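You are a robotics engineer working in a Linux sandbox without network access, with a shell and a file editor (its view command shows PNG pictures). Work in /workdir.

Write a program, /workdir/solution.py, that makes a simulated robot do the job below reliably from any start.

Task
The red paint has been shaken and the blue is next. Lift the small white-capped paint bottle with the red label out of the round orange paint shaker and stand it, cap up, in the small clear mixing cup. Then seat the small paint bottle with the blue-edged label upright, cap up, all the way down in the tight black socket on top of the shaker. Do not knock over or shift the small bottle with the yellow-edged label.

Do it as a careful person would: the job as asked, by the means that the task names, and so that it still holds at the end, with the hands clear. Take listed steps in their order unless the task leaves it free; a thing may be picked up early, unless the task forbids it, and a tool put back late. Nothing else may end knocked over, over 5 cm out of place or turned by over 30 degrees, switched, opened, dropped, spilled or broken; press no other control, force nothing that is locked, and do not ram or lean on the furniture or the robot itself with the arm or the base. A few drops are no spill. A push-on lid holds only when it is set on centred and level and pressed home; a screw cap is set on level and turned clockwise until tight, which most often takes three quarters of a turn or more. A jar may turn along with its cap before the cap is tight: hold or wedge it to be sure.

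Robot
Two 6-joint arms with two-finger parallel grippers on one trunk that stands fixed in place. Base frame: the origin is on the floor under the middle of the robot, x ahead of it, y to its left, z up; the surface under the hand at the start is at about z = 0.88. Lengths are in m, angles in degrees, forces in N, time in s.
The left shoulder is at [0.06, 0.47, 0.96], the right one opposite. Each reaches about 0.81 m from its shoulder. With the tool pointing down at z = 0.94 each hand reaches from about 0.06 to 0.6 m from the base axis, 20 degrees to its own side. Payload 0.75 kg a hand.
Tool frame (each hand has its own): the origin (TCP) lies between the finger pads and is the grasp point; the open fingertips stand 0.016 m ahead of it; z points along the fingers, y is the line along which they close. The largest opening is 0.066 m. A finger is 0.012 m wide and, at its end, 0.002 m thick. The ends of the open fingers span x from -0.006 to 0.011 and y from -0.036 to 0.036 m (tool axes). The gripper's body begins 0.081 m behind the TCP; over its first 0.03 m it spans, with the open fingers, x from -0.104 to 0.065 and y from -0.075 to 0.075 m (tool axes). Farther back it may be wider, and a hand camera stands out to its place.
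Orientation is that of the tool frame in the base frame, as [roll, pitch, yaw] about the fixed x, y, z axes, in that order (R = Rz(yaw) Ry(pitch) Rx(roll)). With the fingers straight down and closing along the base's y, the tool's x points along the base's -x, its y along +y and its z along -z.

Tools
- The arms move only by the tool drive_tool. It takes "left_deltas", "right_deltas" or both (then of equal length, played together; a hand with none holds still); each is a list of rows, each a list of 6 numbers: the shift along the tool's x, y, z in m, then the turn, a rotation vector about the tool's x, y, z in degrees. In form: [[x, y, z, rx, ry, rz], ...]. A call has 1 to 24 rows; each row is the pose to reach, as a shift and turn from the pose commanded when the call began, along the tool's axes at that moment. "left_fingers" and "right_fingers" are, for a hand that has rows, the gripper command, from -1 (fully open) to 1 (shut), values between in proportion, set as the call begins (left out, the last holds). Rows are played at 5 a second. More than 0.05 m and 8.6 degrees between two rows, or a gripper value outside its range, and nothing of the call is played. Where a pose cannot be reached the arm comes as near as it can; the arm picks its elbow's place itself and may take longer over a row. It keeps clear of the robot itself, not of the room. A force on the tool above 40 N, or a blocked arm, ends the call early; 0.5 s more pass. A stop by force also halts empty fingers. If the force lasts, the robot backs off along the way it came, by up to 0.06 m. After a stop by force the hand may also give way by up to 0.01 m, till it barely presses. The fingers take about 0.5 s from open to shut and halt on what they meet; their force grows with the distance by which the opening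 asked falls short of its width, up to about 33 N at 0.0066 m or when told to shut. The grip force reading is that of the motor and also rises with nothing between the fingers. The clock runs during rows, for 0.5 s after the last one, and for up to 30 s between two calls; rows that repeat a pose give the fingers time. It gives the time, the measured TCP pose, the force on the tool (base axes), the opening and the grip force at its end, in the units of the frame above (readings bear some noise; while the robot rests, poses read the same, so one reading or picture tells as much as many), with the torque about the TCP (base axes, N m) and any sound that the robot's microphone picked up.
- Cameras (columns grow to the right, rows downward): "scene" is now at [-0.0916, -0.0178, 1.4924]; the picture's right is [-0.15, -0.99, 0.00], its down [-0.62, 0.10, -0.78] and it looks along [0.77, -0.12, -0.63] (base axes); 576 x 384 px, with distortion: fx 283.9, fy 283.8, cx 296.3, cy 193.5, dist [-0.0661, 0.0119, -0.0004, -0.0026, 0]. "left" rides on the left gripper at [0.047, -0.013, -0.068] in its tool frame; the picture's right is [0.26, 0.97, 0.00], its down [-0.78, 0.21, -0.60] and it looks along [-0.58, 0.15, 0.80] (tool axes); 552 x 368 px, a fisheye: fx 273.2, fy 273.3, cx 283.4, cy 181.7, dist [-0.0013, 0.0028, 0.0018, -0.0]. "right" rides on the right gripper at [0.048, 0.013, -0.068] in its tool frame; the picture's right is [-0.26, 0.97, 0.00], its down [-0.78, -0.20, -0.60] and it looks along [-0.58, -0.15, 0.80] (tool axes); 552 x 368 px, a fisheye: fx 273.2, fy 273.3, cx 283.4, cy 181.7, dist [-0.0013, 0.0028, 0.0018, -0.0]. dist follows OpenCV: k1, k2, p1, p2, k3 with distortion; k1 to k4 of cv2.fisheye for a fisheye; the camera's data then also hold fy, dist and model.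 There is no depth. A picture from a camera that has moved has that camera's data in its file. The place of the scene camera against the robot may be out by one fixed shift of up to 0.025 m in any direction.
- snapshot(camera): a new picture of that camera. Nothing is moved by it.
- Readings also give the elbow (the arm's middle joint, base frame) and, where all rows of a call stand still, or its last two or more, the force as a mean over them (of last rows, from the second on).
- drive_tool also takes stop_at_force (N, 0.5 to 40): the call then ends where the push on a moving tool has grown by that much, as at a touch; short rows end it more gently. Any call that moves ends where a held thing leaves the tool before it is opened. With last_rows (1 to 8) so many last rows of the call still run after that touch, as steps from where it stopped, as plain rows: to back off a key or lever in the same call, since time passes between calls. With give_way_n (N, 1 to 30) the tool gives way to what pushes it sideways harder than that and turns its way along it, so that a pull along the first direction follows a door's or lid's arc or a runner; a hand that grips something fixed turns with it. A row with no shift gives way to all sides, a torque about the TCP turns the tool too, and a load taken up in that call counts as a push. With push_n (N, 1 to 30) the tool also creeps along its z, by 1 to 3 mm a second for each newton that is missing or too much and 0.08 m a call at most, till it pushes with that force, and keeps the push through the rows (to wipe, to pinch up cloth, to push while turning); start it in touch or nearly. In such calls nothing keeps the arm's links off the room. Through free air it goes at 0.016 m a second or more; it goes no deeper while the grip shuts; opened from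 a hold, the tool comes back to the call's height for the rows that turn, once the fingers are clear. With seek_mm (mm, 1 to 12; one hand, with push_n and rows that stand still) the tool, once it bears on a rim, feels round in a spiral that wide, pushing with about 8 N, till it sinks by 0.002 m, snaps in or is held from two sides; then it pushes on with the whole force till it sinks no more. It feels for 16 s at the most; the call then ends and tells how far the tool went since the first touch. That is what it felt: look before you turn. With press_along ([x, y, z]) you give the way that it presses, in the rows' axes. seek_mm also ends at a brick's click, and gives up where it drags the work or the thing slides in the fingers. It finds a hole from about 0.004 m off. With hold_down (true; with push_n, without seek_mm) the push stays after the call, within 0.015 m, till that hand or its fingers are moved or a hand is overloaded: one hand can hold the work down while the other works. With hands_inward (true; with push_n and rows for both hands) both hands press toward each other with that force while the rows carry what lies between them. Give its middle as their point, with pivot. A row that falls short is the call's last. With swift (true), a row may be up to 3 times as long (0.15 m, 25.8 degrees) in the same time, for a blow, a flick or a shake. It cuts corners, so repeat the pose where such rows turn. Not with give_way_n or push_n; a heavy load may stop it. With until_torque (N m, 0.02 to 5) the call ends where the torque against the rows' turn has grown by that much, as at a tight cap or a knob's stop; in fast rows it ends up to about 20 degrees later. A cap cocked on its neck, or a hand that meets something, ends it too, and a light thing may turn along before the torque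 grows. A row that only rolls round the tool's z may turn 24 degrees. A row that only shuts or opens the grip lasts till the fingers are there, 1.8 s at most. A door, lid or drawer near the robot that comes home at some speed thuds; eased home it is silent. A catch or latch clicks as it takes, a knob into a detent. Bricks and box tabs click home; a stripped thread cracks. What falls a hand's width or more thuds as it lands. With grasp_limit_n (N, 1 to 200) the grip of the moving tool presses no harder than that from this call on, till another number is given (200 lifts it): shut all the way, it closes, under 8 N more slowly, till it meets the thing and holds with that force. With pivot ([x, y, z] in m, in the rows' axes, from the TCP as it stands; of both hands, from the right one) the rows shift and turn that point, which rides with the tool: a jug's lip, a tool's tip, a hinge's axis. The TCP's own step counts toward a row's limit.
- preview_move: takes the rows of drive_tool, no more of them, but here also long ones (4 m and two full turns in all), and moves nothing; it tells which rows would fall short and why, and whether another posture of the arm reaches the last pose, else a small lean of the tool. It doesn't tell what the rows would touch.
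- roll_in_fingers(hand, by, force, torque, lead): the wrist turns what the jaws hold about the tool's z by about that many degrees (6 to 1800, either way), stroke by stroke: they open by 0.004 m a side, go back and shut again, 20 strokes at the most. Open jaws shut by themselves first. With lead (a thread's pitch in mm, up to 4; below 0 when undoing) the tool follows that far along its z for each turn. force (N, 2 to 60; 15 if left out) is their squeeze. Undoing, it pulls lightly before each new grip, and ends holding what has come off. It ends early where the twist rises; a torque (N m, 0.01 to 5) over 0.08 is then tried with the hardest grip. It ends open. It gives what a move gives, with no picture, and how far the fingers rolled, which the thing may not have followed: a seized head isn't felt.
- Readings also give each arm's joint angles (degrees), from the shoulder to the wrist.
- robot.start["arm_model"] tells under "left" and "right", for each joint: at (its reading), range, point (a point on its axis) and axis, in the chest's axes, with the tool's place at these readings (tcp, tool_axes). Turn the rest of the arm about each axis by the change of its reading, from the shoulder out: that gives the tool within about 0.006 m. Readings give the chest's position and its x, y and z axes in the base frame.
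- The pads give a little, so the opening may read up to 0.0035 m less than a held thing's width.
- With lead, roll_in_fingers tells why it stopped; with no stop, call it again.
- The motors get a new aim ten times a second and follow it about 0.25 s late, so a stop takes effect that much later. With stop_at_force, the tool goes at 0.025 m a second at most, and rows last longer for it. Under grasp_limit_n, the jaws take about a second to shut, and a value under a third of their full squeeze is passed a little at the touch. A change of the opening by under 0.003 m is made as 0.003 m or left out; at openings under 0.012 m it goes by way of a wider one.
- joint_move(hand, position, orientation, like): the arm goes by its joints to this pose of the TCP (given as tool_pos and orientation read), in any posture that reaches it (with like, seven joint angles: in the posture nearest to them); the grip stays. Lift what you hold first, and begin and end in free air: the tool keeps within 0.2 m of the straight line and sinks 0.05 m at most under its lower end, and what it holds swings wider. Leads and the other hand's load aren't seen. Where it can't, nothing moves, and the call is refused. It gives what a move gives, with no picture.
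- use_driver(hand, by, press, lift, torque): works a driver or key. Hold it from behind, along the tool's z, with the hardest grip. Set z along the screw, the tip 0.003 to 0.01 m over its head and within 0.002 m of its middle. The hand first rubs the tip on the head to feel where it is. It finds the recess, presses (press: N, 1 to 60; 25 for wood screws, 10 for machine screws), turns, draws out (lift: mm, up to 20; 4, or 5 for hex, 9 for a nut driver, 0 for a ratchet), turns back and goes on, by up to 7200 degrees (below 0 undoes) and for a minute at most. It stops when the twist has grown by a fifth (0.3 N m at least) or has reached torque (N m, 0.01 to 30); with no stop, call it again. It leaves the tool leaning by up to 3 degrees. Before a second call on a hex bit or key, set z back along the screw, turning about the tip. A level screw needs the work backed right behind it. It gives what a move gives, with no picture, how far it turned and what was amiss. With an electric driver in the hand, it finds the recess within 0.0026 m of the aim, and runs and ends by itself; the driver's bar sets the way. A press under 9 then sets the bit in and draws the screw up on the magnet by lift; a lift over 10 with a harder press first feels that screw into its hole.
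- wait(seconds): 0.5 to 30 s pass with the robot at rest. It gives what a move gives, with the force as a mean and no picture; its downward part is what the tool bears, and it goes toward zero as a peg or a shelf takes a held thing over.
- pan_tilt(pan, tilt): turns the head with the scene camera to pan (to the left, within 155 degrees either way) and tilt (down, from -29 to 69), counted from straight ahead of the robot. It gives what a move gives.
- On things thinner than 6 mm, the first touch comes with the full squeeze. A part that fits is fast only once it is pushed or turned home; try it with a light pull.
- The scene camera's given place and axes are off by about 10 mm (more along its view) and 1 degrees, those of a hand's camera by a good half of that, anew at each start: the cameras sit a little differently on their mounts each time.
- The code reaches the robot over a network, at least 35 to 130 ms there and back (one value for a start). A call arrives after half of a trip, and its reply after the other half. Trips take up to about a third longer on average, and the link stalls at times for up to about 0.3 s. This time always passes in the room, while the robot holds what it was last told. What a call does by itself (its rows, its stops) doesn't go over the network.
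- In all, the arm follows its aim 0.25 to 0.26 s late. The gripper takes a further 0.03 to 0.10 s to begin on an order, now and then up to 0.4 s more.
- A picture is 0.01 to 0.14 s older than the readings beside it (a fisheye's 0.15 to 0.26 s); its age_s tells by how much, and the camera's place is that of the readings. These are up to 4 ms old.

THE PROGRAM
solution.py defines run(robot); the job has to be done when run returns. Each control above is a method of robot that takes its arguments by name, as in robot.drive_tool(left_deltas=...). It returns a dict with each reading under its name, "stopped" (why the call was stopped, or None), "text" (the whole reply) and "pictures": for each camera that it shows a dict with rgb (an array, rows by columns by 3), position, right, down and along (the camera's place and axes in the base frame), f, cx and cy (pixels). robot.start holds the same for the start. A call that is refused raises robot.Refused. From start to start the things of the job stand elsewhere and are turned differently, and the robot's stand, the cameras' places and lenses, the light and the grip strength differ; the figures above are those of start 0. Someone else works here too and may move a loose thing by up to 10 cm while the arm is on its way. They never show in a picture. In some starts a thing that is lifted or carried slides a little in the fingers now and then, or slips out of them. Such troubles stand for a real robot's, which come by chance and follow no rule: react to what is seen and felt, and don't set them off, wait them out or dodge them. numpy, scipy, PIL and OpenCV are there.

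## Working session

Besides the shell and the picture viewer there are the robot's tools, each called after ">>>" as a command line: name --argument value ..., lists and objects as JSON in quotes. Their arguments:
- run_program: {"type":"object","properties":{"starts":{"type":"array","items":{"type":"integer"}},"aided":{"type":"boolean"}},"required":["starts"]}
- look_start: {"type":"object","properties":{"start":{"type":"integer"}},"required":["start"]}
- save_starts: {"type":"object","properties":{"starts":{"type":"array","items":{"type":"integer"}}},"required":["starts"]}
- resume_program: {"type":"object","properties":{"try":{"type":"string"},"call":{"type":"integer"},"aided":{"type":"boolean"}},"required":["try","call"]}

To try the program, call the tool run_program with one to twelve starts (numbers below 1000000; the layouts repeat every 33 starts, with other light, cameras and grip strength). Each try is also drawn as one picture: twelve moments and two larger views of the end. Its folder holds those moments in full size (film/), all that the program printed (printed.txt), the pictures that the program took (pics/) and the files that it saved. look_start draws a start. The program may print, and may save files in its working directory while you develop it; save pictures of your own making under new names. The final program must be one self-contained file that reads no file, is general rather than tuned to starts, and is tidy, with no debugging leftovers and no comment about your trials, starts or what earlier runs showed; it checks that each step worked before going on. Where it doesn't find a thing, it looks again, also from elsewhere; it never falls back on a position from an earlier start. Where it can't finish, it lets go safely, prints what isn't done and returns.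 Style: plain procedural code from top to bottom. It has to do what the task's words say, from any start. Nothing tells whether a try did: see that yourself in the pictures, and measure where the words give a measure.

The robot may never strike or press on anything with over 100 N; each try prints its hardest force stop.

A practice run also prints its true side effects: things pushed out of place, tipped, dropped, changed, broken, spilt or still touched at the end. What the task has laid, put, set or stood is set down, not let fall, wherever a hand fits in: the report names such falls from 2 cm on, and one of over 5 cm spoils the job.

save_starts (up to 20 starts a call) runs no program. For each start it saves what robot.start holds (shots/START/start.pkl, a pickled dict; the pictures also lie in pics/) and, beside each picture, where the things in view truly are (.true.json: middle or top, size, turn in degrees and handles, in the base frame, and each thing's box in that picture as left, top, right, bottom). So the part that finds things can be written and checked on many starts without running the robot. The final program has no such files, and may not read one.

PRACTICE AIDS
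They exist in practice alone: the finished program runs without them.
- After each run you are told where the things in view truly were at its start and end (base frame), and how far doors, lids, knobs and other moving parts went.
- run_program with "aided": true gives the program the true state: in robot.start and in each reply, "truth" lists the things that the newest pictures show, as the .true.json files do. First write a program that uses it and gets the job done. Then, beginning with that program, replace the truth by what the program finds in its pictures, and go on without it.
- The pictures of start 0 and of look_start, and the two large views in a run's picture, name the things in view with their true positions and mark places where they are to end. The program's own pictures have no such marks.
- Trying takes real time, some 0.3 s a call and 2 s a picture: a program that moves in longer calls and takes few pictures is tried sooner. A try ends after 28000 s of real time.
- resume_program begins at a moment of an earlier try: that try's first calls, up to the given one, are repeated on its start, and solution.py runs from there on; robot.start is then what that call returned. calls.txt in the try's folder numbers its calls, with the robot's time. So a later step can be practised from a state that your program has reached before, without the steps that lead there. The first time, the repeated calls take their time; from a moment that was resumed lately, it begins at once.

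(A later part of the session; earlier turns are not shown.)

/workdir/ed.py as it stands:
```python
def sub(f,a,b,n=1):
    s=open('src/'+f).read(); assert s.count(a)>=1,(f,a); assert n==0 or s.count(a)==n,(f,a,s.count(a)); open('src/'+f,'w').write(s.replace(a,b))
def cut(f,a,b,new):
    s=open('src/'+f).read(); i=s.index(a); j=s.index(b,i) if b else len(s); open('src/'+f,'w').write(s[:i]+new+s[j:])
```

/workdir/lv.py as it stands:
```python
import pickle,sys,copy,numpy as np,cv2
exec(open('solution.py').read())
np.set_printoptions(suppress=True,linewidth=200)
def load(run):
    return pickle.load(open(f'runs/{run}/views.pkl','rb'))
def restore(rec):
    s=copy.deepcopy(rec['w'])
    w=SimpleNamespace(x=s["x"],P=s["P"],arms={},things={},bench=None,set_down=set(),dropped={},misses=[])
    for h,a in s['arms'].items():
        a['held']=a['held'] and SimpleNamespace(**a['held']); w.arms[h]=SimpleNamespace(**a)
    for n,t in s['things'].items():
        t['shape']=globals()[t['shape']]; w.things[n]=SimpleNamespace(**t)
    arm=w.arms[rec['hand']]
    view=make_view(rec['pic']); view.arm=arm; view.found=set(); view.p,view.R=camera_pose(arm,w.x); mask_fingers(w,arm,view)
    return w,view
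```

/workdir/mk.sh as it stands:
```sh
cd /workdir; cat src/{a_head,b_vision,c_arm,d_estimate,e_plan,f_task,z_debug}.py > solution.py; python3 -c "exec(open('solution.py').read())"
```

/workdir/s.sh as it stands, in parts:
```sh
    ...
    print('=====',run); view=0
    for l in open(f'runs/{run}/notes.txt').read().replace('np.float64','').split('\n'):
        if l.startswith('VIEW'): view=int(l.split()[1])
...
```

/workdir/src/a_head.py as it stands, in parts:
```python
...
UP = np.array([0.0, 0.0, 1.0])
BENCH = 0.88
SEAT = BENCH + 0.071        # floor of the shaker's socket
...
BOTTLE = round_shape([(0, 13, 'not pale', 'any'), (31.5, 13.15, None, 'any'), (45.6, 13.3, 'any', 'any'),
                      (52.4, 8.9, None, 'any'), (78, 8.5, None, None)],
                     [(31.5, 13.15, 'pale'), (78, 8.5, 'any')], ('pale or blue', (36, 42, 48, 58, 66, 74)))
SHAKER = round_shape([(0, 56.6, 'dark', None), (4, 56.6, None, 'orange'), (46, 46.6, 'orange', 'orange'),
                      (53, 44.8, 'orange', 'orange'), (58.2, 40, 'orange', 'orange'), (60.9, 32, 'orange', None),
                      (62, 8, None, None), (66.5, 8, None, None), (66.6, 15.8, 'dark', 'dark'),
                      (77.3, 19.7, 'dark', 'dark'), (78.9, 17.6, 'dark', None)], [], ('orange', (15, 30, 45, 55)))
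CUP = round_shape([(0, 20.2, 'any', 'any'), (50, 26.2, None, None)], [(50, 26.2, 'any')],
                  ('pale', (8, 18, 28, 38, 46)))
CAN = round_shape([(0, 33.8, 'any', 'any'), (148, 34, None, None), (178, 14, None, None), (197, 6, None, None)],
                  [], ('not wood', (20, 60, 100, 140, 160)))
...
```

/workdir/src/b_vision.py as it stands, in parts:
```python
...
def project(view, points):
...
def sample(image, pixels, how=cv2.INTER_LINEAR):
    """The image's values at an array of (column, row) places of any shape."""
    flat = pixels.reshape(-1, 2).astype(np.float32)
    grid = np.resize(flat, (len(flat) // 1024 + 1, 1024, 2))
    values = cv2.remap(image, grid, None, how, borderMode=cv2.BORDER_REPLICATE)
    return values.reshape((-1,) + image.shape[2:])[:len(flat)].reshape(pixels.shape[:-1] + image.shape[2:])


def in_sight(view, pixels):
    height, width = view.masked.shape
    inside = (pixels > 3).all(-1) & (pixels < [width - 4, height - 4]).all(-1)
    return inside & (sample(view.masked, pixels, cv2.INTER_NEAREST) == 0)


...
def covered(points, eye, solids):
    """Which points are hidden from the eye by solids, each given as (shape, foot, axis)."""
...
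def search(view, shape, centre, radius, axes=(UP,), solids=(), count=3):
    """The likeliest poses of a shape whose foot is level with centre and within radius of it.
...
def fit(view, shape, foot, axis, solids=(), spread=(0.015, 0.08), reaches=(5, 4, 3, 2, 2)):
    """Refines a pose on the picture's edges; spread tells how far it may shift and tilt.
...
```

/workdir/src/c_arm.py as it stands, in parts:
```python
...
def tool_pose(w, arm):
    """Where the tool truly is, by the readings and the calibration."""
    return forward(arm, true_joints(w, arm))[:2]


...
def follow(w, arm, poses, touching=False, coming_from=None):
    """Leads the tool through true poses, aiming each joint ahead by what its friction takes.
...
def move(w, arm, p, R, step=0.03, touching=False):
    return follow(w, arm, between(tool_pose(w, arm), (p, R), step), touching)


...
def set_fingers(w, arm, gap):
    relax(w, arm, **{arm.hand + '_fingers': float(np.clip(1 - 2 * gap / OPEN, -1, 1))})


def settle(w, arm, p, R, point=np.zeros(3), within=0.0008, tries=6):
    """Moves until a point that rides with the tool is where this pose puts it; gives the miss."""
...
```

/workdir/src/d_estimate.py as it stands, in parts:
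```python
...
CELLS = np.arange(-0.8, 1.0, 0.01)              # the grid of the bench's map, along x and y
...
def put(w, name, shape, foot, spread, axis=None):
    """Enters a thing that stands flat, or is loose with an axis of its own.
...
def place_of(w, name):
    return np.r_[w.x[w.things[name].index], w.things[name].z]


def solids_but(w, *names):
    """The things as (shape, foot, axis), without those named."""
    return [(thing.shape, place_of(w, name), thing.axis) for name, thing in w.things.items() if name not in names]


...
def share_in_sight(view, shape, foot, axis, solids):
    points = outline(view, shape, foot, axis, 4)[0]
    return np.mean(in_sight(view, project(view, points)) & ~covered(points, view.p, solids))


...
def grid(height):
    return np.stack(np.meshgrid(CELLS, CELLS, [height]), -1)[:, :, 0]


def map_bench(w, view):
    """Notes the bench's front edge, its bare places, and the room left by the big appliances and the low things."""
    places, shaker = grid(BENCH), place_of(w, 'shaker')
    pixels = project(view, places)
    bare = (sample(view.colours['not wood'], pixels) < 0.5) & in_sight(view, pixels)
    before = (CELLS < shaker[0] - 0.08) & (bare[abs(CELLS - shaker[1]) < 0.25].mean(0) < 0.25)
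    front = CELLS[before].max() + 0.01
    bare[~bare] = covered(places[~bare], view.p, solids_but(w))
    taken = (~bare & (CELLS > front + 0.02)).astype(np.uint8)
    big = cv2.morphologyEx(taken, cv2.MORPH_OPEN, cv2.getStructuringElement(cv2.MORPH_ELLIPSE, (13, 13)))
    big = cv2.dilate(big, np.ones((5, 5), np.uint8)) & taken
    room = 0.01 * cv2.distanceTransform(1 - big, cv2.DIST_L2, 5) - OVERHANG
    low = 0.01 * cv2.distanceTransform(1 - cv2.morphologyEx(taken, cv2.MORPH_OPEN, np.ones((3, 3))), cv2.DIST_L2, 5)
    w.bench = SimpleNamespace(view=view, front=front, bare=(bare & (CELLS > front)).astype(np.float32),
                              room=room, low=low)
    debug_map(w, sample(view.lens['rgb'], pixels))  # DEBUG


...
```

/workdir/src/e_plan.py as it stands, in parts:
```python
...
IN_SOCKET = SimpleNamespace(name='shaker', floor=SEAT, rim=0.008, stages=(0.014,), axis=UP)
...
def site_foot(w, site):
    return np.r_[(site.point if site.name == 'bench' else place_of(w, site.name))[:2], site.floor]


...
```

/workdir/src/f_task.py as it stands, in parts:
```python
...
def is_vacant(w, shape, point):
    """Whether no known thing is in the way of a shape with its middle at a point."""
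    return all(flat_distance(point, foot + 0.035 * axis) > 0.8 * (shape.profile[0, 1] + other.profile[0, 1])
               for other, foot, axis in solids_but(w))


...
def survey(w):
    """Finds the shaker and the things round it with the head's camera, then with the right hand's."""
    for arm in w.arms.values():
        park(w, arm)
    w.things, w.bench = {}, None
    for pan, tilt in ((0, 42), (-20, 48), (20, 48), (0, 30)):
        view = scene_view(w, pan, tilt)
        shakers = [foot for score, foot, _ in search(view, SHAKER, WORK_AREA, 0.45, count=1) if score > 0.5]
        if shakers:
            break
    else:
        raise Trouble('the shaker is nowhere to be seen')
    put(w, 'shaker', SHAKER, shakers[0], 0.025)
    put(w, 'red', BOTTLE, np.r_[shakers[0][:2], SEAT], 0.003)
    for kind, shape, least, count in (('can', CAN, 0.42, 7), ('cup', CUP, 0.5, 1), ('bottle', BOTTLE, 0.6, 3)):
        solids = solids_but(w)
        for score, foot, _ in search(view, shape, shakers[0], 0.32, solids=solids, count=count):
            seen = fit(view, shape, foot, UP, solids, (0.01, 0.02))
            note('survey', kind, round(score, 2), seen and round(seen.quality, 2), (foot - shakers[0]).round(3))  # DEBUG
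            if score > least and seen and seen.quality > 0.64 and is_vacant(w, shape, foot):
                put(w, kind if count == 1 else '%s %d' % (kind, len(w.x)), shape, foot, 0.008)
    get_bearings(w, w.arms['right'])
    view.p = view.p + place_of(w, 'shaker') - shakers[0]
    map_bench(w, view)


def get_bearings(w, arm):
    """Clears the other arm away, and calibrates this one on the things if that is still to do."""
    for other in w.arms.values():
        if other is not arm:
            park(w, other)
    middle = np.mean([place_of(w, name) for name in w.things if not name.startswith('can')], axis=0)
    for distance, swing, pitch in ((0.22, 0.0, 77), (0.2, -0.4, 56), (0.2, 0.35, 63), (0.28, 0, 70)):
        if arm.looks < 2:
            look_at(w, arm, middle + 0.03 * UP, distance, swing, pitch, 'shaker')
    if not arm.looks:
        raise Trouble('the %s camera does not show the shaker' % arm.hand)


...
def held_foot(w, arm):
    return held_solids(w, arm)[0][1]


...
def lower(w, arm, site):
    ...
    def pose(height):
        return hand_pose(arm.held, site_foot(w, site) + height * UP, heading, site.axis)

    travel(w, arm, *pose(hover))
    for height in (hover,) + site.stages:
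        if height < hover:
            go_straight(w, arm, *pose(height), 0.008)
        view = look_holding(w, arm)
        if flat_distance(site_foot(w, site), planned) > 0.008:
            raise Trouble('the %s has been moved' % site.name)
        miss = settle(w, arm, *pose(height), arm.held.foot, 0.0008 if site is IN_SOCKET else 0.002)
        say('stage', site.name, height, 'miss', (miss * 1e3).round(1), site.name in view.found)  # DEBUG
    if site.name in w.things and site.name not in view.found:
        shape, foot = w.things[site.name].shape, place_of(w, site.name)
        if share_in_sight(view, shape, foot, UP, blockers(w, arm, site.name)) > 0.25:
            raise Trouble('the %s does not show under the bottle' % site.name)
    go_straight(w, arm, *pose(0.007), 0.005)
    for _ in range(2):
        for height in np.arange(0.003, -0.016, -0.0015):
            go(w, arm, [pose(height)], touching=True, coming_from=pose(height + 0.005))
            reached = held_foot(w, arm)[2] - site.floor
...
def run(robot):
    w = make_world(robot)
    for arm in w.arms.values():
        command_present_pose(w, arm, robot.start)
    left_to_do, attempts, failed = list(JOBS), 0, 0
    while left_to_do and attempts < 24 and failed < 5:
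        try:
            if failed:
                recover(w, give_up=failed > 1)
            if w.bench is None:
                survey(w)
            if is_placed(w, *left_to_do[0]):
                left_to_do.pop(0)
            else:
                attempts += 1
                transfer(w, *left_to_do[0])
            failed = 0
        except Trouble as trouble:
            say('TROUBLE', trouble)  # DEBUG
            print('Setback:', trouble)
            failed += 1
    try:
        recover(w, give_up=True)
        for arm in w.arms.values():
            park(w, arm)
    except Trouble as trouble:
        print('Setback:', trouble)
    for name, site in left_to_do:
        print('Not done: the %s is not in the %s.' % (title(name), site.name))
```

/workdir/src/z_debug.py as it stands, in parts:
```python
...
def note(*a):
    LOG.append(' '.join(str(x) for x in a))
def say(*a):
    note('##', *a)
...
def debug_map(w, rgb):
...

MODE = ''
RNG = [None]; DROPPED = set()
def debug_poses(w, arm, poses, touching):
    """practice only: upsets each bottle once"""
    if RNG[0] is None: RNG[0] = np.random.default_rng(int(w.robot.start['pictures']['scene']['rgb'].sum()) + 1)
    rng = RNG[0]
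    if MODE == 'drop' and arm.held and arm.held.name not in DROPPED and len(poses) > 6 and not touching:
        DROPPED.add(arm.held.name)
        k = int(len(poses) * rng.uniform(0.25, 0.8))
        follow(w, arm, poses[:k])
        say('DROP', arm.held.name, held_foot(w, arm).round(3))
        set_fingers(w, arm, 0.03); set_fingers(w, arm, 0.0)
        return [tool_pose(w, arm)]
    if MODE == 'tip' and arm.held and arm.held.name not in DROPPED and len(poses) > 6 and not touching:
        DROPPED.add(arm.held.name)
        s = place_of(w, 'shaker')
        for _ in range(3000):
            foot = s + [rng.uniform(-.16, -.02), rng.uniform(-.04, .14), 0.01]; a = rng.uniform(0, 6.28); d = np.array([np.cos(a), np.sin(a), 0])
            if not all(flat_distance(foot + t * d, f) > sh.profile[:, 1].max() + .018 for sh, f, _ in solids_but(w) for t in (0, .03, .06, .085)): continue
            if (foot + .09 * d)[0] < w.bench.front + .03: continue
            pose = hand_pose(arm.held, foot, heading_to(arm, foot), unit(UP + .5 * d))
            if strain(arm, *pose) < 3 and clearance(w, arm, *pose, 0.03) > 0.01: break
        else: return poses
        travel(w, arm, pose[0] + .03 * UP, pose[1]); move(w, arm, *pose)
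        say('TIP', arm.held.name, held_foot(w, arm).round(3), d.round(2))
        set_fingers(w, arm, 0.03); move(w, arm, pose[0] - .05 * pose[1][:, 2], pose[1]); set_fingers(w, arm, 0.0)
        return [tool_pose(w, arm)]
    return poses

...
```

```bash
cd /workdir && export OMP_NUM_THREADS=1 OPENBLAS_NUM_THREADS=1 && cat > t6.py <<'E'
from lv import *
import warnings; warnings.simplefilter('error')
for i,rec in enumerate(load('020_start1000'),1):
    w,view=restore(rec)
    for n,t in w.things.items():
        try: share_in_sight(view,t.shape,place_of(w,n),UP,[])
        except Exception as e: print(i,n,place_of(w,n).round(3),view.p.round(3),repr(e))
print({n:place_of(w,n).round(3).tolist() for n in w.things})
E
python3 t6.py; grep -h survey runs/020_start1000/notes.txt | head -12
```

```text
2 can 28 [ 0.237 -0.186  0.88 ] [ 0.26  -0.162  1.126] RuntimeWarning('Mean of empty slice.')
{'can 28': [0.232, -0.178, 0.88], 'can 26': [0.509, 0.225, 0.88], 'yellow': [0.417, -0.164, 0.88], 'can 22': [0.505, 0.14, 0.88], 'shaker': [0.532, -0.104, 0.88], 'cup': [0.403, 0.077, 0.88], 'can 24': [0.504, 0.054, 0.88], 'red': [0.407, 0.068, 0.887], 'blue': [0.532, -0.105, 0.952]}
survey can 0.78 0.71 [-0.034  0.256  0.   ]
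survey can 0.74 0.81 [-0.034  0.163  0.   ]
survey can 0.6 0.88 [-0.03  0.33  0.  ]
survey can 0.57 0.61 [0.025 0.276 0.   ]
survey can 0.47 0.71 [-0.301 -0.074  0.   ]
survey can 0.41 0.4 [-0.32 -0.02  0.  ]
survey can 0.39 0.46 [ 0.187 -0.276  0.   ]
survey cup 0.9 0.73 [-0.138  0.192  0.   ]
survey bottle 0.82 0.95 [-0.123 -0.064  0.   ]
survey bottle 0.81 0.97 [-0.123  0.     0.   ]
survey bottle 0.59 0.61 [ 0.113 -0.02   0.   ]Exception ignored in: <_io.FileIO name='runs/020_start1000/views.pkl' mode='rb' closefd=True>
Traceback (most recent call last):
  File "/workdir/lv.py", line 5, in load
    return pickle.load(open(f'runs/{run}/views.pkl','rb'))
ResourceWarning: unclosed file <_io.BufferedReader name='runs/020_start1000/views.pkl'>
```

```bash
cd /workdir && python3 - <<'E'
import glob,re,ast
for f in sorted(glob.glob('runs/0[12][0-9]_*/notes.txt')):
    if f<'runs/014': continue
    for l in open(f):
        if l.startswith('## front'):
            d=ast.literal_eval(l[l.index('{'):]); fr=l.split()[2]
            odd={n:p for n,p in d.items() if n.startswith(('can','bottle')) and min(abs(p[0]+.03)+abs(p[1]-y) for y in (.155,.24))>.025}
            real=sum(n.startswith('can') for n in d)-sum(n.startswith('can') for n in odd)
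            print(f.split('/')[1][:3],f.split('start')[1].split('/')[0],fr,real,[k for k in ('cup','blue','yellow') if k not in d],list(odd.values()),end=' | ')
E
```

```text
014 1 0.184 2 ['blue'] [[-0.023, 0.324], [-0.115, 0.001]] | 014 16 0.173 2 ['blue', 'yellow'] [[0.018, 0.342], [-0.115, -0.059], [-0.115, 0.001]] | 014 17 0.175 2 ['blue'] [[0.023, 0.34], [-0.114, 0.001]] | 014 25 0.183 2 [] [[-0.008, 0.331]] | 015 19 0.188 2 ['blue'] [[-0.115, -0.001]] | 015 20 0.189 1 ['blue'] [[-0.014, 0.257], [-0.115, 0.001]] | 015 21 0.179 2 ['blue'] [[0.03, 0.318], [-0.114, 0.001]] | 016 19 0.188 2 ['blue', 'yellow'] [[-0.115, -0.061], [-0.115, -0.001]] | 016 20 0.188 1 [] [[-0.015, 0.258]] | 016 26 0.181 2 [] [[0.021, 0.331]] | 017 14 0.182 2 ['blue'] [[0.019, 0.328], [-0.114, -0.0]] | 017 15 0.178 2 [] [[0.01, 0.323]] | 018 18 0.183 2 ['blue', 'yellow'] [[0.013, 0.342], [-0.115, -0.001], [-0.115, -0.061]] | 018 22 0.184 2 ['blue'] [[-0.028, 0.323], [-0.115, -0.0]] | 018 23 0.184 2 ['blue'] [[0.027, 0.322], [-0.115, 0.002]] | 019 35 0.186 2 ['blue'] [[0.009, 0.325], [-0.115, -0.001]] | 019 57 0.19 2 ['blue', 'yellow'] [[-0.018, 0.337], [-0.115, -0.06], [-0.115, -0.0]] | 019 60 0.173 2 ['blue', 'yellow'] [[0.026, 0.347], [-0.114, -0.06], [-0.114, 0.001]] | 019 61 0.18 2 ['blue', 'yellow'] [[-0.115, -0.06], [-0.115, -0.0]] | 019 62 0.181 2 [] [[0.014, 0.326]] | 019 63 0.216 2 ['blue', 'yellow'] [[-0.14, -0.065], [-0.116, 0.0]] | 019 64 0.178 2 [] [[0.005, 0.325]] | 019 65 0.188 2 ['blue', 'yellow'] [[-0.035, 0.326], [-0.114, -0.063], [-0.116, -0.003]] | 020 1000 0.195 2 ['blue'] [[-0.301, -0.074], [-0.026, 0.33], [-0.116, -0.0]] | 020 12345 0.18 2 [] [[0.008, 0.33]] | 020 2017 0.188 2 [] [[0.012, 0.339]] | 020 27182 0.17 2 [] [[0.028, 0.314]] | 020 3141 0.177 2 [] [[0.016, 0.323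]] | 020 31415 0.181 2 ['blue'] [[-0.022, 0.331], [-0.115, -0.0]] | 020 4242 0.176 2 ['yellow'] [[0.0, 0.337], [-0.115, -0.06]] | 020 5050 0.176 2 ['blue', 'yellow'] [[0.024, 0.337], [-0.116, -0.058], [-0.115, 0.002]] | 020 6180 0.182 2 ['blue', 'yellow'] [[0.029, 0.33], [-0.116, -0.057], [-0.115, 0.003]] | 020 7071 0.18 2 ['blue', 'yellow'] [[0.015, 0.332], [-0.115, -0.06], [-0.115, 0.0]] | 020 8128 0.185 2 [] [[-0.009, 0.343]] | 020 9973 0.19 2 ['blue', 'yellow'] [[-0.116, -0.059], [-0.115, 0.001]] | 
```

```bash
cd /workdir && head -40 runs/019_start63/notes.txt | sed 's/np.float64//g' | cut -c1-170; ls runs/019_start63/pics | head -8
```

```text
travel right [ 0.21 -0.12  1.14] lack 0.000 6
travel right [ 0.21 -0.41  1.14] lack 0.000 23
travel left [0.21 0.12 1.14] lack 0.000 6
travel left [0.21 0.41 1.14] lack 0.000 23
survey can 0.79 0.8 [-0.027  0.269  0.   ]
survey can 0.65 0.59 [-0.005  0.35   0.   ]
survey can 0.64 0.83 [-0.038  0.167  0.   ]
survey can 0.6 0.73 [-0.091  0.161  0.   ]
survey can 0.58 0.51 [0.022 0.285 0.   ]
survey can 0.5 0.46 [-0.35  -0.038  0.   ]
survey can 0.45 0.49 [-0.048 -0.296  0.   ]
survey cup 0.85 0.67 [-0.151  0.156  0.   ]
survey bottle 0.76 1.0 [-0.14  -0.065  0.   ]
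survey bottle 0.75 0.94 [-0.134 -0.     0.   ]
survey bottle 0.55 0.42 [-0.323 -0.059  0.   ]
travel right [ 0.445 -0.131  1.103] lack 0.000 21
cand shaker 0.0 score 0.66 [ 0.585 -0.052  0.88 ] 0.94 False
absorb shaker chi 3.2 q 0.94 seen 0.90 d 0.32 [-50.7   4.3  -1.1   1.8   2.3]
direct red ((0.95), (0.83))
absorb red chi 2.5 q 0.95 seen 0.83 d 0.27 [-1.5 -0.8  1.1  0.6 -2.1]
direct can 22 None
direct can 24 ((0.34), (0.68))
cand can 24 0.0 score 1.00 [0.58  0.096 0.88 ] 1.0 False
absorb can 24 chi 4.6 q 1.00 seen 0.64 d 0.40 [22.9 -2.5 -0.2 -0.4  0.7]
direct cup ((0.29), (1.0))
cand cup 0.0 score 0.90 [0.459 0.086 0.88 ] 0.91 False
absorb cup chi 10.4 q 0.91 seen 1.00 d 0.35 [ 21.7 -14.4   0.1   0.5  -0.3]
direct bottle 28 None
direct bottle 30 ((0.24), (0.54))
cand bottle 30 0.0 score 0.61 [ 0.47  -0.054  0.88 ] 0.86 None
absorb bottle 30 chi 5.2 q 0.86 seen 0.84 d 0.27 [18.2  0.9  0.5  0.2 -0.1]
VIEW 1 ['bottle 30', 'can 24', 'cup', 'red', 'shaker'] off [ 0.2  0.1 -0.3 -1.1 -0.1 -3.5]
travel right [ 0.414 -0.086  1.072] lack 0.000 9
direct shaker ((0.97), (0.89))
absorb shaker chi 1.1 q 0.97 seen 0.89 d 0.31 [ 0.4 -1.6  3.  -0.2  0.3]
direct can 22 ((0.14), (0.49))
cand can 22 0.0 score 0.51 [0.563 0.197 0.88 ] 1.0 False
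absorb can 22 chi 3.7 q 1.00 seen 0.38 d 0.41 [  3.  -18.6   0.7  -0.2  -0.1]
direct red ((0.86), (0.83))
absorb red chi 1.8 q 0.86 seen 0.83 d 0.27 [-1.4 -0.3  1.8 -0.  -1.6]
000_left.json
000_left.png
000_right.json
000_right.png
000_scene.json
000_scene.png
012_scene.json
012_scene.png
```

```bash
cd /workdir && export OMP_NUM_THREADS=1 OPENBLAS_NUM_THREADS=1 && python3 - <<'E'
from ed import *
cut('d_estimate.py', "def map_bench", "    taken = (~bare", '''def bare_wood(view, shaker):
    """Which cells of the map show bare wood in a picture from the head, and where the bench's front edge is."""
    pixels = project(view, grid(BENCH))
    bare = (sample(view.colours['not wood'], pixels) < 0.5) & in_sight(view, pixels)
    before = (CELLS < shaker[0] - 0.08) & (bare[abs(CELLS - shaker[1]) < 0.25].mean(0) < 0.25)
    return bare, CELLS[before].max() + 0.01


def map_bench(w, view):
    """Notes the bench's front edge, its bare places, and the room left by the big appliances and the low things."""
    bare, front = bare_wood(view, place_of(w, 'shaker'))
    bare[~bare] = covered(grid(BENCH)[~bare], view.p, solids_but(w))
''')
sub('d_estimate.py', "debug_map(w, sample(view.lens['rgb'], pixels))", "debug_map(w, sample(view.lens['rgb'], project(view, grid(BENCH))))")
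sub('d_estimate.py', """    return np.mean(in_sight(view, project(view, points)) & ~covered(points, view.p, solids))""",
 """    return np.sum(in_sight(view, project(view, points)) & ~covered(points, view.p, solids)) / max(len(points), 1)""")
cut('f_task.py', "    put(w, 'shaker', SHAKER, shakers[0], 0.025)", "def get_bearings", '''    shaker, front = shakers[0], bare_wood(view, shakers[0])[1]
    put(w, 'shaker', SHAKER, shaker, 0.025)
    if 'red' not in w.set_down:
        put(w, 'red', BOTTLE, np.r_[shaker[:2], SEAT], 0.003)
    for kind, shape, least, count in (('can', CAN, 0.42, 7), ('cup', CUP, 0.5, 1), ('bottle', BOTTLE, 0.6, 3)):
        solids = solids_but(w)
        for score, foot, _ in search(view, shape, shaker, 0.32, solids=solids, count=count):
            seen = fit(view, shape, foot, UP, solids, (0.01, 0.02))
            note('survey', kind, round(score, 2), seen and round(seen.quality, 2), (foot - shaker).round(3))  # DEBUG
            if score > least and seen and seen.quality > 0.64 and foot[0] > front and is_vacant(w, shape, foot):
                put(w, kind if count == 1 else '%s %d' % (kind, len(w.x)), shape, foot, 0.008)
    entries = [thing.index for thing in w.things.values()]
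    by_head = np.array([np.r_[w.x[index], BENCH] for index in entries])
    get_bearings(w, w.arms['right'])
    by_hand = np.array([np.r_[w.x[index], BENCH] for index in entries])
    scale = np.clip((by_hand.std(0).sum() + 0.005) / (by_head.std(0).sum() + 0.005), 0.9, 1.1)
    view.p = by_hand.mean(0) + scale * (view.p - by_head.mean(0))
    say('scale', round(scale, 3))  # DEBUG
    map_bench(w, view)


''')
sub('f_task.py', '''"""Finds the shaker and the things round it with the head's camera, then with the right hand's."""''',
 '''"""Finds the shaker and the things round it with the head's camera, then with the right hand's.

    The difference tells where the head's camera truly is, for the map of the bench.
    """''')
sub('f_task.py', "except Trouble as trouble:", "except (Trouble, robot.Refused) as trouble:", 2)
sub('f_task.py', """        miss = settle(w, arm, *pose(height), arm.held.foot, 0.0008 if site is IN_SOCKET else 0.002)
        say('stage', site.name, height, 'miss', (miss * 1e3).round(1), site.name in view.found)  # DEBUG
""", """        settle(w, arm, *pose(height), arm.held.foot, 0.0008 if site is IN_SOCKET else 0.002)
        say('stage', site.name, height, 'miss', ((site_foot(w, site) - held_foot(w, arm)) * 1e3).round(1), site.name in view.found)  # DEBUG
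""")
sub('z_debug.py', "    if MODE == 'tip' and", """    if MODE == 'slip' and arm.held and arm.held.name not in DROPPED and len(poses) > 3 and touching:
        DROPPED.add(arm.held.name)
        follow(w, arm, poses, True)
        p, R = tool_pose(w, arm); a = rng.uniform(0, 6.28)
        move(w, arm, p + rng.uniform(0.002, .012) * np.array([np.cos(a), np.sin(a), 0]), R)
        say('DROP', arm.held.name, held_foot(w, arm).round(3))
        set_fingers(w, arm, 0.03); set_fingers(w, arm, 0.0)
        return [tool_pose(w, arm)]
    if MODE == 'tip' and""")
sub('z_debug.py', "MODE = ''", "MODE = 'slip'")
E
bash mk.sh
```

```text
(no output)
```

>>> run_program --starts '[63,0,3,7,11,13]' --aided true

```text
start 63: the program ran to its end; ended at 323 s after 153 calls; force stops 0; side effects: none; picture: runs/021_start63/film.png
truly, at the start (base frame, m): paint bottle middle [0.58, -0.05, 0.988], turned 90.0 degrees; funnel cup top [0.45, 0.09, 0.884], turned -114.0 degrees; paint bottle middle [0.465, -0.05, 0.917], turned -90.0 degrees; vortex cup top [0.58, -0.05, 0.951], turned -90.0 degrees; paint bottle middle [0.465, -0.11, 0.917], turned -90.0 degrees; paint bottle cap middle [0.465, -0.11, 0.946], turned -90.0 degrees; paint bottle cap middle [0.465, -0.05, 0.946], turned -90.0 degrees; red paint can nozzle middle [0.55, 0.105, 1.07], slid to -0.0 (shut 0.0, open 0.003); mixing cup middle [0.45, 0.09, 0.905], turned -114.0 degrees; primer can nozzle middle [0.55, 0.19, 1.07], slid to -0.0 (shut 0.0, open 0.003); red paint can middle [0.55, 0.105, 0.97], turned -90.0 degrees; spray booth power switch middle [0.513, 0.305, 1.242], turned to -9.0 degrees (shut -9.0, open 9.0); paint bottle cap middle [0.58, -0.05, 1.017], turned 90.0 degrees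; primer can middle [0.55, 0.19, 0.97], turned -90.0 degrees; soap mould pattern middle [0.49, -0.2, 0.891], turned -90.0 degrees; paint shaker cup middle [0.58, -0.05, 0.952], slid to -0.0 (shut 0.0, open 0.004)
truly, at the end (base frame, m): paint bottle middle [0.58, -0.05, 0.988], turned 90.0 degrees; funnel cup top [0.45, 0.09, 0.884], turned -114.0 degrees; paint bottle middle [0.465, -0.05, 0.917], turned -90.0 degrees; vortex cup top [0.58, -0.05, 0.951], turned -90.0 degrees; paint bottle middle [0.465, -0.11, 0.917], turned -90.0 degrees; spray booth power switch middle [0.513, 0.305, 1.242], turned to -9.0 degrees (shut -9.0, open 9.0); vacuum former power switch middle [0.531, -0.33, 0.93], turned to -9.0 degrees (shut -9.0, open 9.0); vacuum former vacuum switch middle [0.531, -0.51, 0.93], turned to -9.0 degrees (shut -9.0, open 9.0); primer can nozzle middle [0.55, 0.19, 1.07], slid to -0.0 (shut 0.0, open 0.003); soap mould pattern middle [0.49, -0.2, 0.891], turned -90.0 degrees; paint bottle cap middle [0.465, -0.11, 0.946], turned -90.0 degrees; vacuum former frame middle [0.625, -0.42, 0.999], slid to -0.0 (shut 0.0, open 0.195)
truly, parts that move: red paint can nozzle slides from 0 (shut) to 3 (open) mm: -0 at the start, -0 to -0 on the way, -0 at the end; primer can nozzle slides from 0 (shut) to 3 (open) mm: -0 at the start, -0 to -0 on the way, -0 at the end; spray booth power switch turns from -9 (shut) to 9 (open) degrees: -9 at the start, -9 to -9 on the way, -9 at the end; paint shaker cup slides from 0 (shut) to 4 (open) mm: -0 at the start, -0 to -0 on the way, -0 at the end; vacuum former power switch turns from -9 (shut) to 9 (open) degrees: -9 at the start, -9 to -9 on the way, -9 at the end; vacuum former vacuum switch turns from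 -9 (shut) to 9 (open) degrees: -9 at the start, -9 to -9 on the way, -9 at the end; vacuum former frame slides from 0 (shut) to 195 (open) mm: -0 at the start, -0 to -0 on the way, -0 at the end; vacuum former clamp ring turns from 0 (shut) to 92 (open) degrees: -0 at the start, -0 to -0 on the way, -0 at the end
Setback: the cup is nowhere to be seen
Setback: the cup is nowhere to be seen
Setback: the cup is nowhere to be seen
Setback: the cup is nowhere to be seen
Setback: the cup is nowhere to be seen
Not done: the red bottle is not in the cup.
Not done: the blue bottle is not in the shaker.

start 0: the program ran to its end; ended at 399 s after 208 calls; force stops 0; side effects: none; picture: runs/021_start0/film.png
truly, at the start (base frame, m): paint bottle middle [0.48, -0.15, 0.988], turned 90.0 degrees; funnel cup top [0.346, -0.013, 0.884], turned -171.0 degrees; paint bottle middle [0.365, -0.15, 0.917], turned -90.0 degrees; vortex cup top [0.48, -0.15, 0.951], turned -90.0 degrees; paint bottle middle [0.365, -0.21, 0.917], turned -90.0 degrees; paint bottle cap middle [0.365, -0.21, 0.946], turned -90.0 degrees; paint bottle cap middle [0.365, -0.15, 0.946], turned -90.0 degrees; paint bottle cap middle [0.48, -0.15, 1.017], turned 90.0 degrees; soap mould pattern middle [0.39, -0.3, 0.891], turned -90.0 degrees; paint shaker cup middle [0.48, -0.15, 0.952], slid to -0.0 (shut 0.0, open 0.004); vacuum former power switch middle [0.431, -0.43, 0.93], turned to -9.0 degrees (shut -9.0, open 9.0); spray booth power switch middle [0.412, 0.205, 1.242], turned to -9.0 degrees (shut -9.0, open 9.0); paint shaker middle [0.48, -0.15, 0.911], turned -90.0 degrees; red paint can nozzle middle [0.45, 0.005, 1.07], slid to -0.0 (shut 0.0, open 0.003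); desk sign blank middle [0.54, 0.4, 0.954], turned -90.0 degrees; vacuum former frame middle [0.525, -0.52, 0.999], slid to -0.0 (shut 0.0, open 0.195)
truly, at the end (base frame, m): paint bottle middle [0.349, -0.013, 0.921], turned 124.0 degrees; funnel cup top [0.346, -0.013, 0.884], turned -171.0 degrees; paint bottle middle [0.48, -0.15, 0.988], turned -116.0 degrees; vortex cup top [0.48, -0.15, 0.951], turned -90.0 degrees; paint bottle middle [0.365, -0.21, 0.917], turned -90.0 degrees; spray booth power switch middle [0.412, 0.205, 1.242], turned to -9.0 degrees (shut -9.0, open 9.0); vacuum former power switch middle [0.431, -0.43, 0.93], turned to -9.0 degrees (shut -9.0, open 9.0); paint bottle cap middle [0.365, -0.21, 0.946], turned -90.0 degrees; soap mould pattern middle [0.391, -0.306, 0.891], turned -85.0 degrees; vacuum former frame middle [0.525, -0.52, 0.999], slid to -0.0 (shut 0.0, open 0.195); vacuum former vacuum switch middle [0.431, -0.61, 0.93], turned to -9.0 degrees (shut -9.0, open 9.0); vacuum former middle [0.57, -0.52, 1.085], turned -90.0 degrees; paint bottle cap middle [0.48, -0.15, 1.017], turned -116.0 degrees; vacuum former clamp ring middle [0.552, -0.548, 1.006], turned to -0.0 degrees (shut 0.0, open 92.0); desk sign blank middle [0.54, 0.4, 0.954], turned -90.0 degrees; styrene sheet middle [0.57, -0.52, 1.29], turned -90.0 degrees
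truly, parts that move: paint shaker cup slides from 0 (shut) to 4 (open) mm: -0 at the start, -0 to 0.7 on the way, -0 at the end; vacuum former power switch turns from -9 (shut) to 9 (open) degrees: -9 at the start, -9 to -9 on the way, -9 at the end; spray booth power switch turns from -9 (shut) to 9 (open) degrees: -9 at the start, -9 to -9 on the way, -9 at the end; red paint can nozzle slides from 0 (shut) to 3 (open) mm: -0 at the start, -0 to -0 on the way, -0 at the end; vacuum former frame slides from 0 (shut) to 195 (open) mm: -0 at the start, -0 to -0 on the way, -0 at the end; spray booth turntable turns from 0 (shut) to 360 (open) degrees: 0 at the start, 0 to 0 on the way, 0 at the end; vacuum former vacuum switch turns from -9 (shut) to 9 (open) degrees: -9 at the start, -9 to -9 on the way, -9 at the end; vacuum former clamp ring turns from 0 (shut) to 92 (open) degrees: -0 at the start, -0 to -0 on the way, -0 at the end
Setback: the bottle slipped out of the fingers
Setback: the bottle slipped out of the fingers

start 3: the program ran to its end; ended at 337 s after 188 calls; force stops 0; side effects: none; picture: runs/021_start3/film.png
truly, at the start (base frame, m): paint bottle middle [0.53, -0.05, 0.988], turned 90.0 degrees; funnel cup top [0.418, 0.109, 0.884], turned 53.0 degrees; paint bottle middle [0.415, -0.05, 0.917], turned -90.0 degrees; vortex cup top [0.53, -0.05, 0.951], turned -90.0 degrees; paint bottle middle [0.415, -0.11, 0.917], turned -90.0 degrees; red paint can nozzle middle [0.5, 0.105, 1.07], slid to -0.0 (shut 0.0, open 0.003); paint bottle cap middle [0.415, -0.11, 0.946], turned -90.0 degrees; paint bottle cap middle [0.415, -0.05, 0.946], turned -90.0 degrees; primer can nozzle middle [0.5, 0.19, 1.07],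 slid to -0.0 (shut 0.0, open 0.003); mixing cup middle [0.418, 0.109, 0.905], turned 53.0 degrees; red paint can middle [0.5, 0.105, 0.97], turned -90.0 degrees; paint bottle cap middle [0.53, -0.05, 1.017], turned 90.0 degrees; primer can middle [0.5, 0.19, 0.97], turned -90.0 degrees; spray booth power switch middle [0.463, 0.305, 1.242], turned to -9.0 degrees (shut -9.0, open 9.0); soap mould pattern middle [0.44, -0.2, 0.891], turned -90.0 degrees; paint shaker cup middle [0.53, -0.05, 0.952], slid to -0.0 (shut 0.0, open 0.004)
truly, at the end (base frame, m): paint bottle middle [0.419, 0.109, 0.921], turned 107.0 degrees; funnel cup top [0.418, 0.109, 0.884], turned 53.0 degrees; paint bottle middle [0.53, -0.05, 0.988], turned -54.0 degrees; vortex cup top [0.53, -0.05, 0.951], turned -90.0 degrees; paint bottle middle [0.415, -0.11, 0.917], turned -90.0 degrees; spray booth power switch middle [0.463, 0.305, 1.242], turned to -9.0 degrees (shut -9.0, open 9.0); vacuum former power switch middle [0.481, -0.33, 0.93], turned to -9.0 degrees (shut -9.0, open 9.0); vacuum former vacuum switch middle [0.481, -0.51, 0.93], turned to -9.0 degrees (shut -9.0, open 9.0); primer can nozzle middle [0.5, 0.19, 1.07], slid to -0.0 (shut 0.0, open 0.003); vacuum former frame middle [0.575, -0.42, 0.999], slid to -0.0 (shut 0.0, open 0.195); soap mould pattern middle [0.44, -0.2, 0.891], turned -90.0 degrees; primer can middle [0.5, 0.19, 0.97], turned -90.0 degrees; paint bottle cap middle [0.419, 0.109, 0.95], turned 107.0 degrees; paint bottle cap middle [0.415, -0.11, 0.946], turned -90.0 degrees; vacuum former clamp ring middle [0.602, -0.448, 1.006], turned to -0.0 degrees (shut 0.0, open 92.0); vacuum former middle [0.62, -0.42, 1.085], turned -90.0 degrees
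truly, parts that move: red paint can nozzle slides from 0 (shut) to 3 (open) mm: -0 at the start, -0 to -0 on the way, -0 at the end; primer can nozzle slides from 0 (shut) to 3 (open) mm: -0 at the start, -0 to -0 on the way, -0 at the end; spray booth power switch turns from -9 (shut) to 9 (open) degrees: -9 at the start, -9 to -9 on the way, -9 at the end; paint shaker cup slides from 0 (shut) to 4 (open) mm: -0 at the start, -0 to 0.7 on the way, -0 at the end; vacuum former power switch turns from -9 (shut) to 9 (open) degrees: -9 at the start, -9 to -9 on the way, -9 at the end; vacuum former vacuum switch turns from -9 (shut) to 9 (open) degrees: -9 at the start, -9 to -9 on the way, -9 at the end; vacuum former frame slides from 0 (shut) to 195 (open) mm: -0 at the start, -0 to -0 on the way, -0 at the end; vacuum former clamp ring turns from 0 (shut) to 92 (open) degrees: -0 at the start, -0 to -0 on the way, -0 at the end
Setback: the bottle slipped out of the fingers
Setback: the bottle slipped out of the fingers

start 7: the program ran to its end; ended at 310 s after 122 calls; force stops 0; side effects: none; picture: runs/021_start7/film.png
truly, at the start (base frame, m): paint bottle middle [0.58, -0.15, 0.988], turned 90.0 degrees; funnel cup top [0.462, -0.071, 0.884], turned 145.0 degrees; paint bottle middle [0.465, -0.15, 0.917], turned -90.0 degrees; vortex cup top [0.58, -0.15, 0.951], turned -90.0 degrees; paint bottle middle [0.465, -0.21, 0.917], turned -90.0 degrees; paint bottle cap middle [0.465, -0.21, 0.946], turned -90.0 degrees; paint bottle cap middle [0.465, -0.15, 0.946], turned -90.0 degrees; soap mould pattern middle [0.49, -0.3, 0.891], turned -90.0 degrees; paint bottle cap middle [0.58, -0.15, 1.017], turned 90.0 degrees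; vacuum former power switch middle [0.531, -0.43, 0.93], turned to -9.0 degrees (shut -9.0, open 9.0); spray booth power switch middle [0.513, 0.205, 1.242], turned to -9.0 degrees (shut -9.0, open 9.0); mixing cup middle [0.462, -0.071, 0.905], turned 145.0 degrees; paint shaker cup middle [0.58, -0.15, 0.952], slid to -0.0 (shut 0.0, open 0.004); paint shaker middle [0.58, -0.15, 0.911], turned -90.0 degrees; red paint can nozzle middle [0.55, 0.005, 1.07], slid to -0.0 (shut 0.0, open 0.003); desk sign blank middle [0.64, 0.4, 0.954], turned -90.0 degrees
truly, at the end (base frame, m): funnel cup top [0.462, -0.071, 0.884], turned 145.0 degrees; paint bottle middle [0.465, -0.15, 0.917], turned -90.0 degrees; vortex cup top [0.58, -0.15, 0.951], turned -90.0 degrees; paint bottle middle [0.465, -0.21, 0.917], turned -90.0 degrees; spray booth power switch middle [0.513, 0.205, 1.242], turned to -9.0 degrees (shut -9.0, open 9.0); paint bottle cap middle [0.465, -0.21, 0.946], turned -90.0 degrees; vacuum former power switch middle [0.531, -0.43, 0.93], turned to -9.0 degrees (shut -9.0, open 9.0); soap mould pattern middle [0.49, -0.3, 0.891], turned -90.0 degrees; paint bottle cap middle [0.465, -0.15, 0.946], turned -90.0 degrees; vacuum former vacuum switch middle [0.531, -0.61, 0.93], turned to -9.0 degrees (shut -9.0, open 9.0)
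truly, parts that move: vacuum former power switch turns from -9 (shut) to 9 (open) degrees: -9 at the start, -9 to -9 on the way, -9 at the end; spray booth power switch turns from -9 (shut) to 9 (open) degrees: -9 at the start, -9 to -9 on the way, -9 at the end; paint shaker cup slides from 0 (shut) to 4 (open) mm: -0 at the start, -0 to 2.2 on the way, -0 at the end; red paint can nozzle slides from 0 (shut) to 3 (open) mm: -0 at the start, -0 to -0 on the way, -0 at the end; spray booth turntable turns from 0 (shut) to 360 (open) degrees: 0 at the start, 0 to 0 on the way, 0 at the end; vacuum former vacuum switch turns from -9 (shut) to 9 (open) degrees: -9 at the start, -9 to -9 on the way, -9 at the end; primer can nozzle slides from 0 (shut) to 3 (open) mm: -0 at the start, -0 to -0 on the way, -0 at the end; vacuum former frame slides from 0 (shut) to 195 (open) mm: -0 at the start, -0 to -0 on the way, -0 at the end
Setback: the bottle slipped out of the fingers
Setback: no arm can take the red bottle to the cup
Setback: no arm can take the red bottle to the cup
Setback: no arm can take the red bottle to the cup
Setback: no arm can take the red bottle to the cup
Not done: the red bottle is not in the cup.
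Not done: the blue bottle is not in the shaker.

start 11: the program ran to its end; ended at 267 s after 168 calls; force stops 0; side effects: none; picture: runs/021_start11/film.png
truly, at the start (base frame, m): paint bottle middle [0.48, -0.1, 0.988], turned 90.0 degrees; funnel cup top [0.357, 0.055, 0.884], turned -96.0 degrees; paint bottle middle [0.365, -0.1, 0.917], turned -90.0 degrees; vortex cup top [0.48, -0.1, 0.951], turned -90.0 degrees; paint bottle middle [0.365, -0.16, 0.917], turned -90.0 degrees; red paint can nozzle middle [0.45, 0.055, 1.07], slid to -0.0 (shut 0.0, open 0.003); primer can nozzle middle [0.45, 0.14, 1.07], slid to -0.0 (shut 0.0, open 0.003); paint bottle cap middle [0.365, -0.16, 0.946], turned -90.0 degrees; paint bottle cap middle [0.365, -0.1, 0.946], turned -90.0 degrees; paint bottle cap middle [0.48, -0.1, 1.017], turned 90.0 degrees; red paint can middle [0.45, 0.055, 0.97], turned -90.0 degrees; primer can middle [0.45, 0.14, 0.97], turned -90.0 degrees; mixing cup middle [0.357, 0.055, 0.905], turned -96.0 degrees; paint shaker cup middle [0.48, -0.1, 0.952], slid to -0.0 (shut 0.0, open 0.004); soap mould pattern middle [0.39, -0.25, 0.891], turned -90.0 degrees; paint shaker middle [0.48, -0.1, 0.911], turned -90.0 degrees
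truly, at the end (base frame, m): paint bottle middle [0.357, 0.056, 0.921], turned 109.0 degrees; funnel cup top [0.357, 0.055, 0.884], turned -96.0 degrees; paint bottle middle [0.48, -0.1, 0.988], turned -120.0 degrees; vortex cup top [0.48, -0.1, 0.951], turned -90.0 degrees; paint bottle middle [0.365, -0.16, 0.917], turned -90.0 degrees; spray booth power switch middle [0.413, 0.255, 1.242], turned to -9.0 degrees (shut -9.0, open 9.0); vacuum former power switch middle [0.431, -0.38, 0.93], turned to -9.0 degrees (shut -9.0, open 9.0); vacuum former vacuum switch middle [0.431, -0.56, 0.93], turned to -9.0 degrees (shut -9.0, open 9.0); soap mould pattern middle [0.39, -0.25, 0.891], turned -90.0 degrees; paint bottle cap middle [0.365, -0.16, 0.946], turned -90.0 degrees; vacuum former frame middle [0.525, -0.47, 0.999], slid to -0.0 (shut 0.0, open 0.195); primer can nozzle middle [0.45, 0.14, 1.07], slid to -0.0 (shut 0.0, open 0.003); vacuum former clamp ring middle [0.552, -0.498, 1.006], turned to -0.0 degrees (shut 0.0, open 92.0); vacuum former middle [0.57, -0.47, 1.085], turned -90.0 degrees; styrene sheet middle [0.57, -0.47, 1.29], turned -90.0 degrees; styrene sheet middle [0.57, -0.47, 1.291], turned -87.0 degrees
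truly, parts that move: red paint can nozzle slides from 0 (shut) to 3 (open) mm: -0 at the start, -0 to -0 on the way, -0 at the end; primer can nozzle slides from 0 (shut) to 3 (open) mm: -0 at the start, -0 to -0 on the way, -0 at the end; paint shaker cup slides from 0 (shut) to 4 (open) mm: -0 at the start, -0 to 0.5 on the way, -0 at the end; vacuum former power switch turns from -9 (shut) to 9 (open) degrees: -9 at the start, -9 to -9 on the way, -9 at the end; vacuum former vacuum switch turns from -9 (shut) to 9 (open) degrees: -9 at the start, -9 to -9 on the way, -9 at the end; vacuum former frame slides from 0 (shut) to 195 (open) mm: -0 at the start, -0 to -0 on the way, -0 at the end; vacuum former clamp ring turns from 0 (shut) to 92 (open) degrees: -0 at the start, -0 to -0 on the way, -0 at the end; spray booth power switch turns from -9 (shut) to 9 (open) degrees: -9 at the start, -9 to -9 on the way, -9 at the end
Setback: the bottle slipped out of the fingers

start 13: the program ran to its end; ended at 402 s after 242 calls; force stops 0; side effects: none; picture: runs/021_start13/film.png
truly, at the start (base frame, m): paint bottle middle [0.48, -0.15, 0.988], turned 90.0 degrees; funnel cup top [0.375, 0.02, 0.884], turned 8.0 degrees; paint bottle middle [0.365, -0.15, 0.917], turned -90.0 degrees; vortex cup top [0.48, -0.15, 0.951], turned -90.0 degrees; paint bottle middle [0.365, -0.21, 0.917], turned -90.0 degrees; paint bottle cap middle [0.365, -0.21, 0.946], turned -90.0 degrees; vacuum former power switch middle [0.431, -0.43, 0.93], turned to -9.0 degrees (shut -9.0, open 9.0); paint bottle cap middle [0.48, -0.15, 1.017], turned 90.0 degrees; soap mould pattern middle [0.39, -0.3, 0.891], turned -90.0 degrees; paint bottle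 cap middle [0.365, -0.15, 0.946], turned -90.0 degrees; paint shaker cup middle [0.48, -0.15, 0.952], slid to -0.0 (shut 0.0, open 0.004); vacuum former frame middle [0.525, -0.52, 0.999], slid to -0.0 (shut 0.0, open 0.195); spray booth power switch middle [0.413, 0.205, 1.242], turned to -9.0 degrees (shut -9.0, open 9.0); vacuum former middle [0.57, -0.52, 1.085], turned -90.0 degrees; paint shaker middle [0.48, -0.15, 0.911], turned -90.0 degrees; vacuum former clamp ring middle [0.552, -0.548, 1.006], turned to -0.0 degrees (shut 0.0, open 92.0)
truly, at the end (base frame, m): paint bottle middle [0.378, 0.022, 0.921], turned 89.0 degrees; funnel cup top [0.375, 0.02, 0.884], turned 8.0 degrees; paint bottle middle [0.48, -0.15, 0.988], turned -146.0 degrees; vortex cup top [0.48, -0.15, 0.951], turned -90.0 degrees; paint bottle middle [0.365, -0.21, 0.917], turned -90.0 degrees; spray booth power switch middle [0.413, 0.205, 1.242], turned to -9.0 degrees (shut -9.0, open 9.0); vacuum former power switch middle [0.431, -0.43, 0.93], turned to -9.0 degrees (shut -9.0, open 9.0); paint bottle cap middle [0.365, -0.21, 0.946], turned -90.0 degrees; soap mould pattern middle [0.39, -0.3, 0.891], turned -90.0 degrees; vacuum former frame middle [0.525, -0.52, 0.999], slid to -0.0 (shut 0.0, open 0.195); vacuum former vacuum switch middle [0.431, -0.61, 0.93], turned to -9.0 degrees (shut -9.0, open 9.0); vacuum former middle [0.57, -0.52, 1.085], turned -90.0 degrees; desk sign blank middle [0.54, 0.4, 0.954], turned -90.0 degrees; vacuum former clamp ring middle [0.552, -0.548, 1.006], turned to -0.0 degrees (shut 0.0, open 92.0); paint bottle cap middle [0.48, -0.15, 1.017], turned -146.0 degrees; styrene sheet middle [0.57, -0.52, 1.29], turned -90.0 degrees
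truly, parts that move: vacuum former power switch turns from -9 (shut) to 9 (open) degrees: -9 at the start, -9 to -9 on the way, -9 at the end; paint shaker cup slides from 0 (shut) to 4 (open) mm: -0 at the start, -0 to 2 on the way, -0 at the end; vacuum former frame slides from 0 (shut) to 195 (open) mm: -0 at the start, -0 to -0 on the way, -0 at the end; spray booth power switch turns from -9 (shut) to 9 (open) degrees: -9 at the start, -9 to -9 on the way, -9 at the end; vacuum former clamp ring turns from 0 (shut) to 92 (open) degrees: -0 at the start, -0 to -0 on the way, -0 at the end; spray booth turntable turns from 0 (shut) to 360 (open) degrees: 0 at the start, 0 to 0 on the way, 0 at the end; vacuum former vacuum switch turns from -9 (shut) to 9 (open) degrees: -9 at the start, -9 to -9 on the way, -9 at the end; red paint can nozzle slides from 0 (shut) to 3 (open) mm: -0 at the start, -0 to -0 on the way, -0 at the end
Setback: the bottle slipped out of the fingers
```

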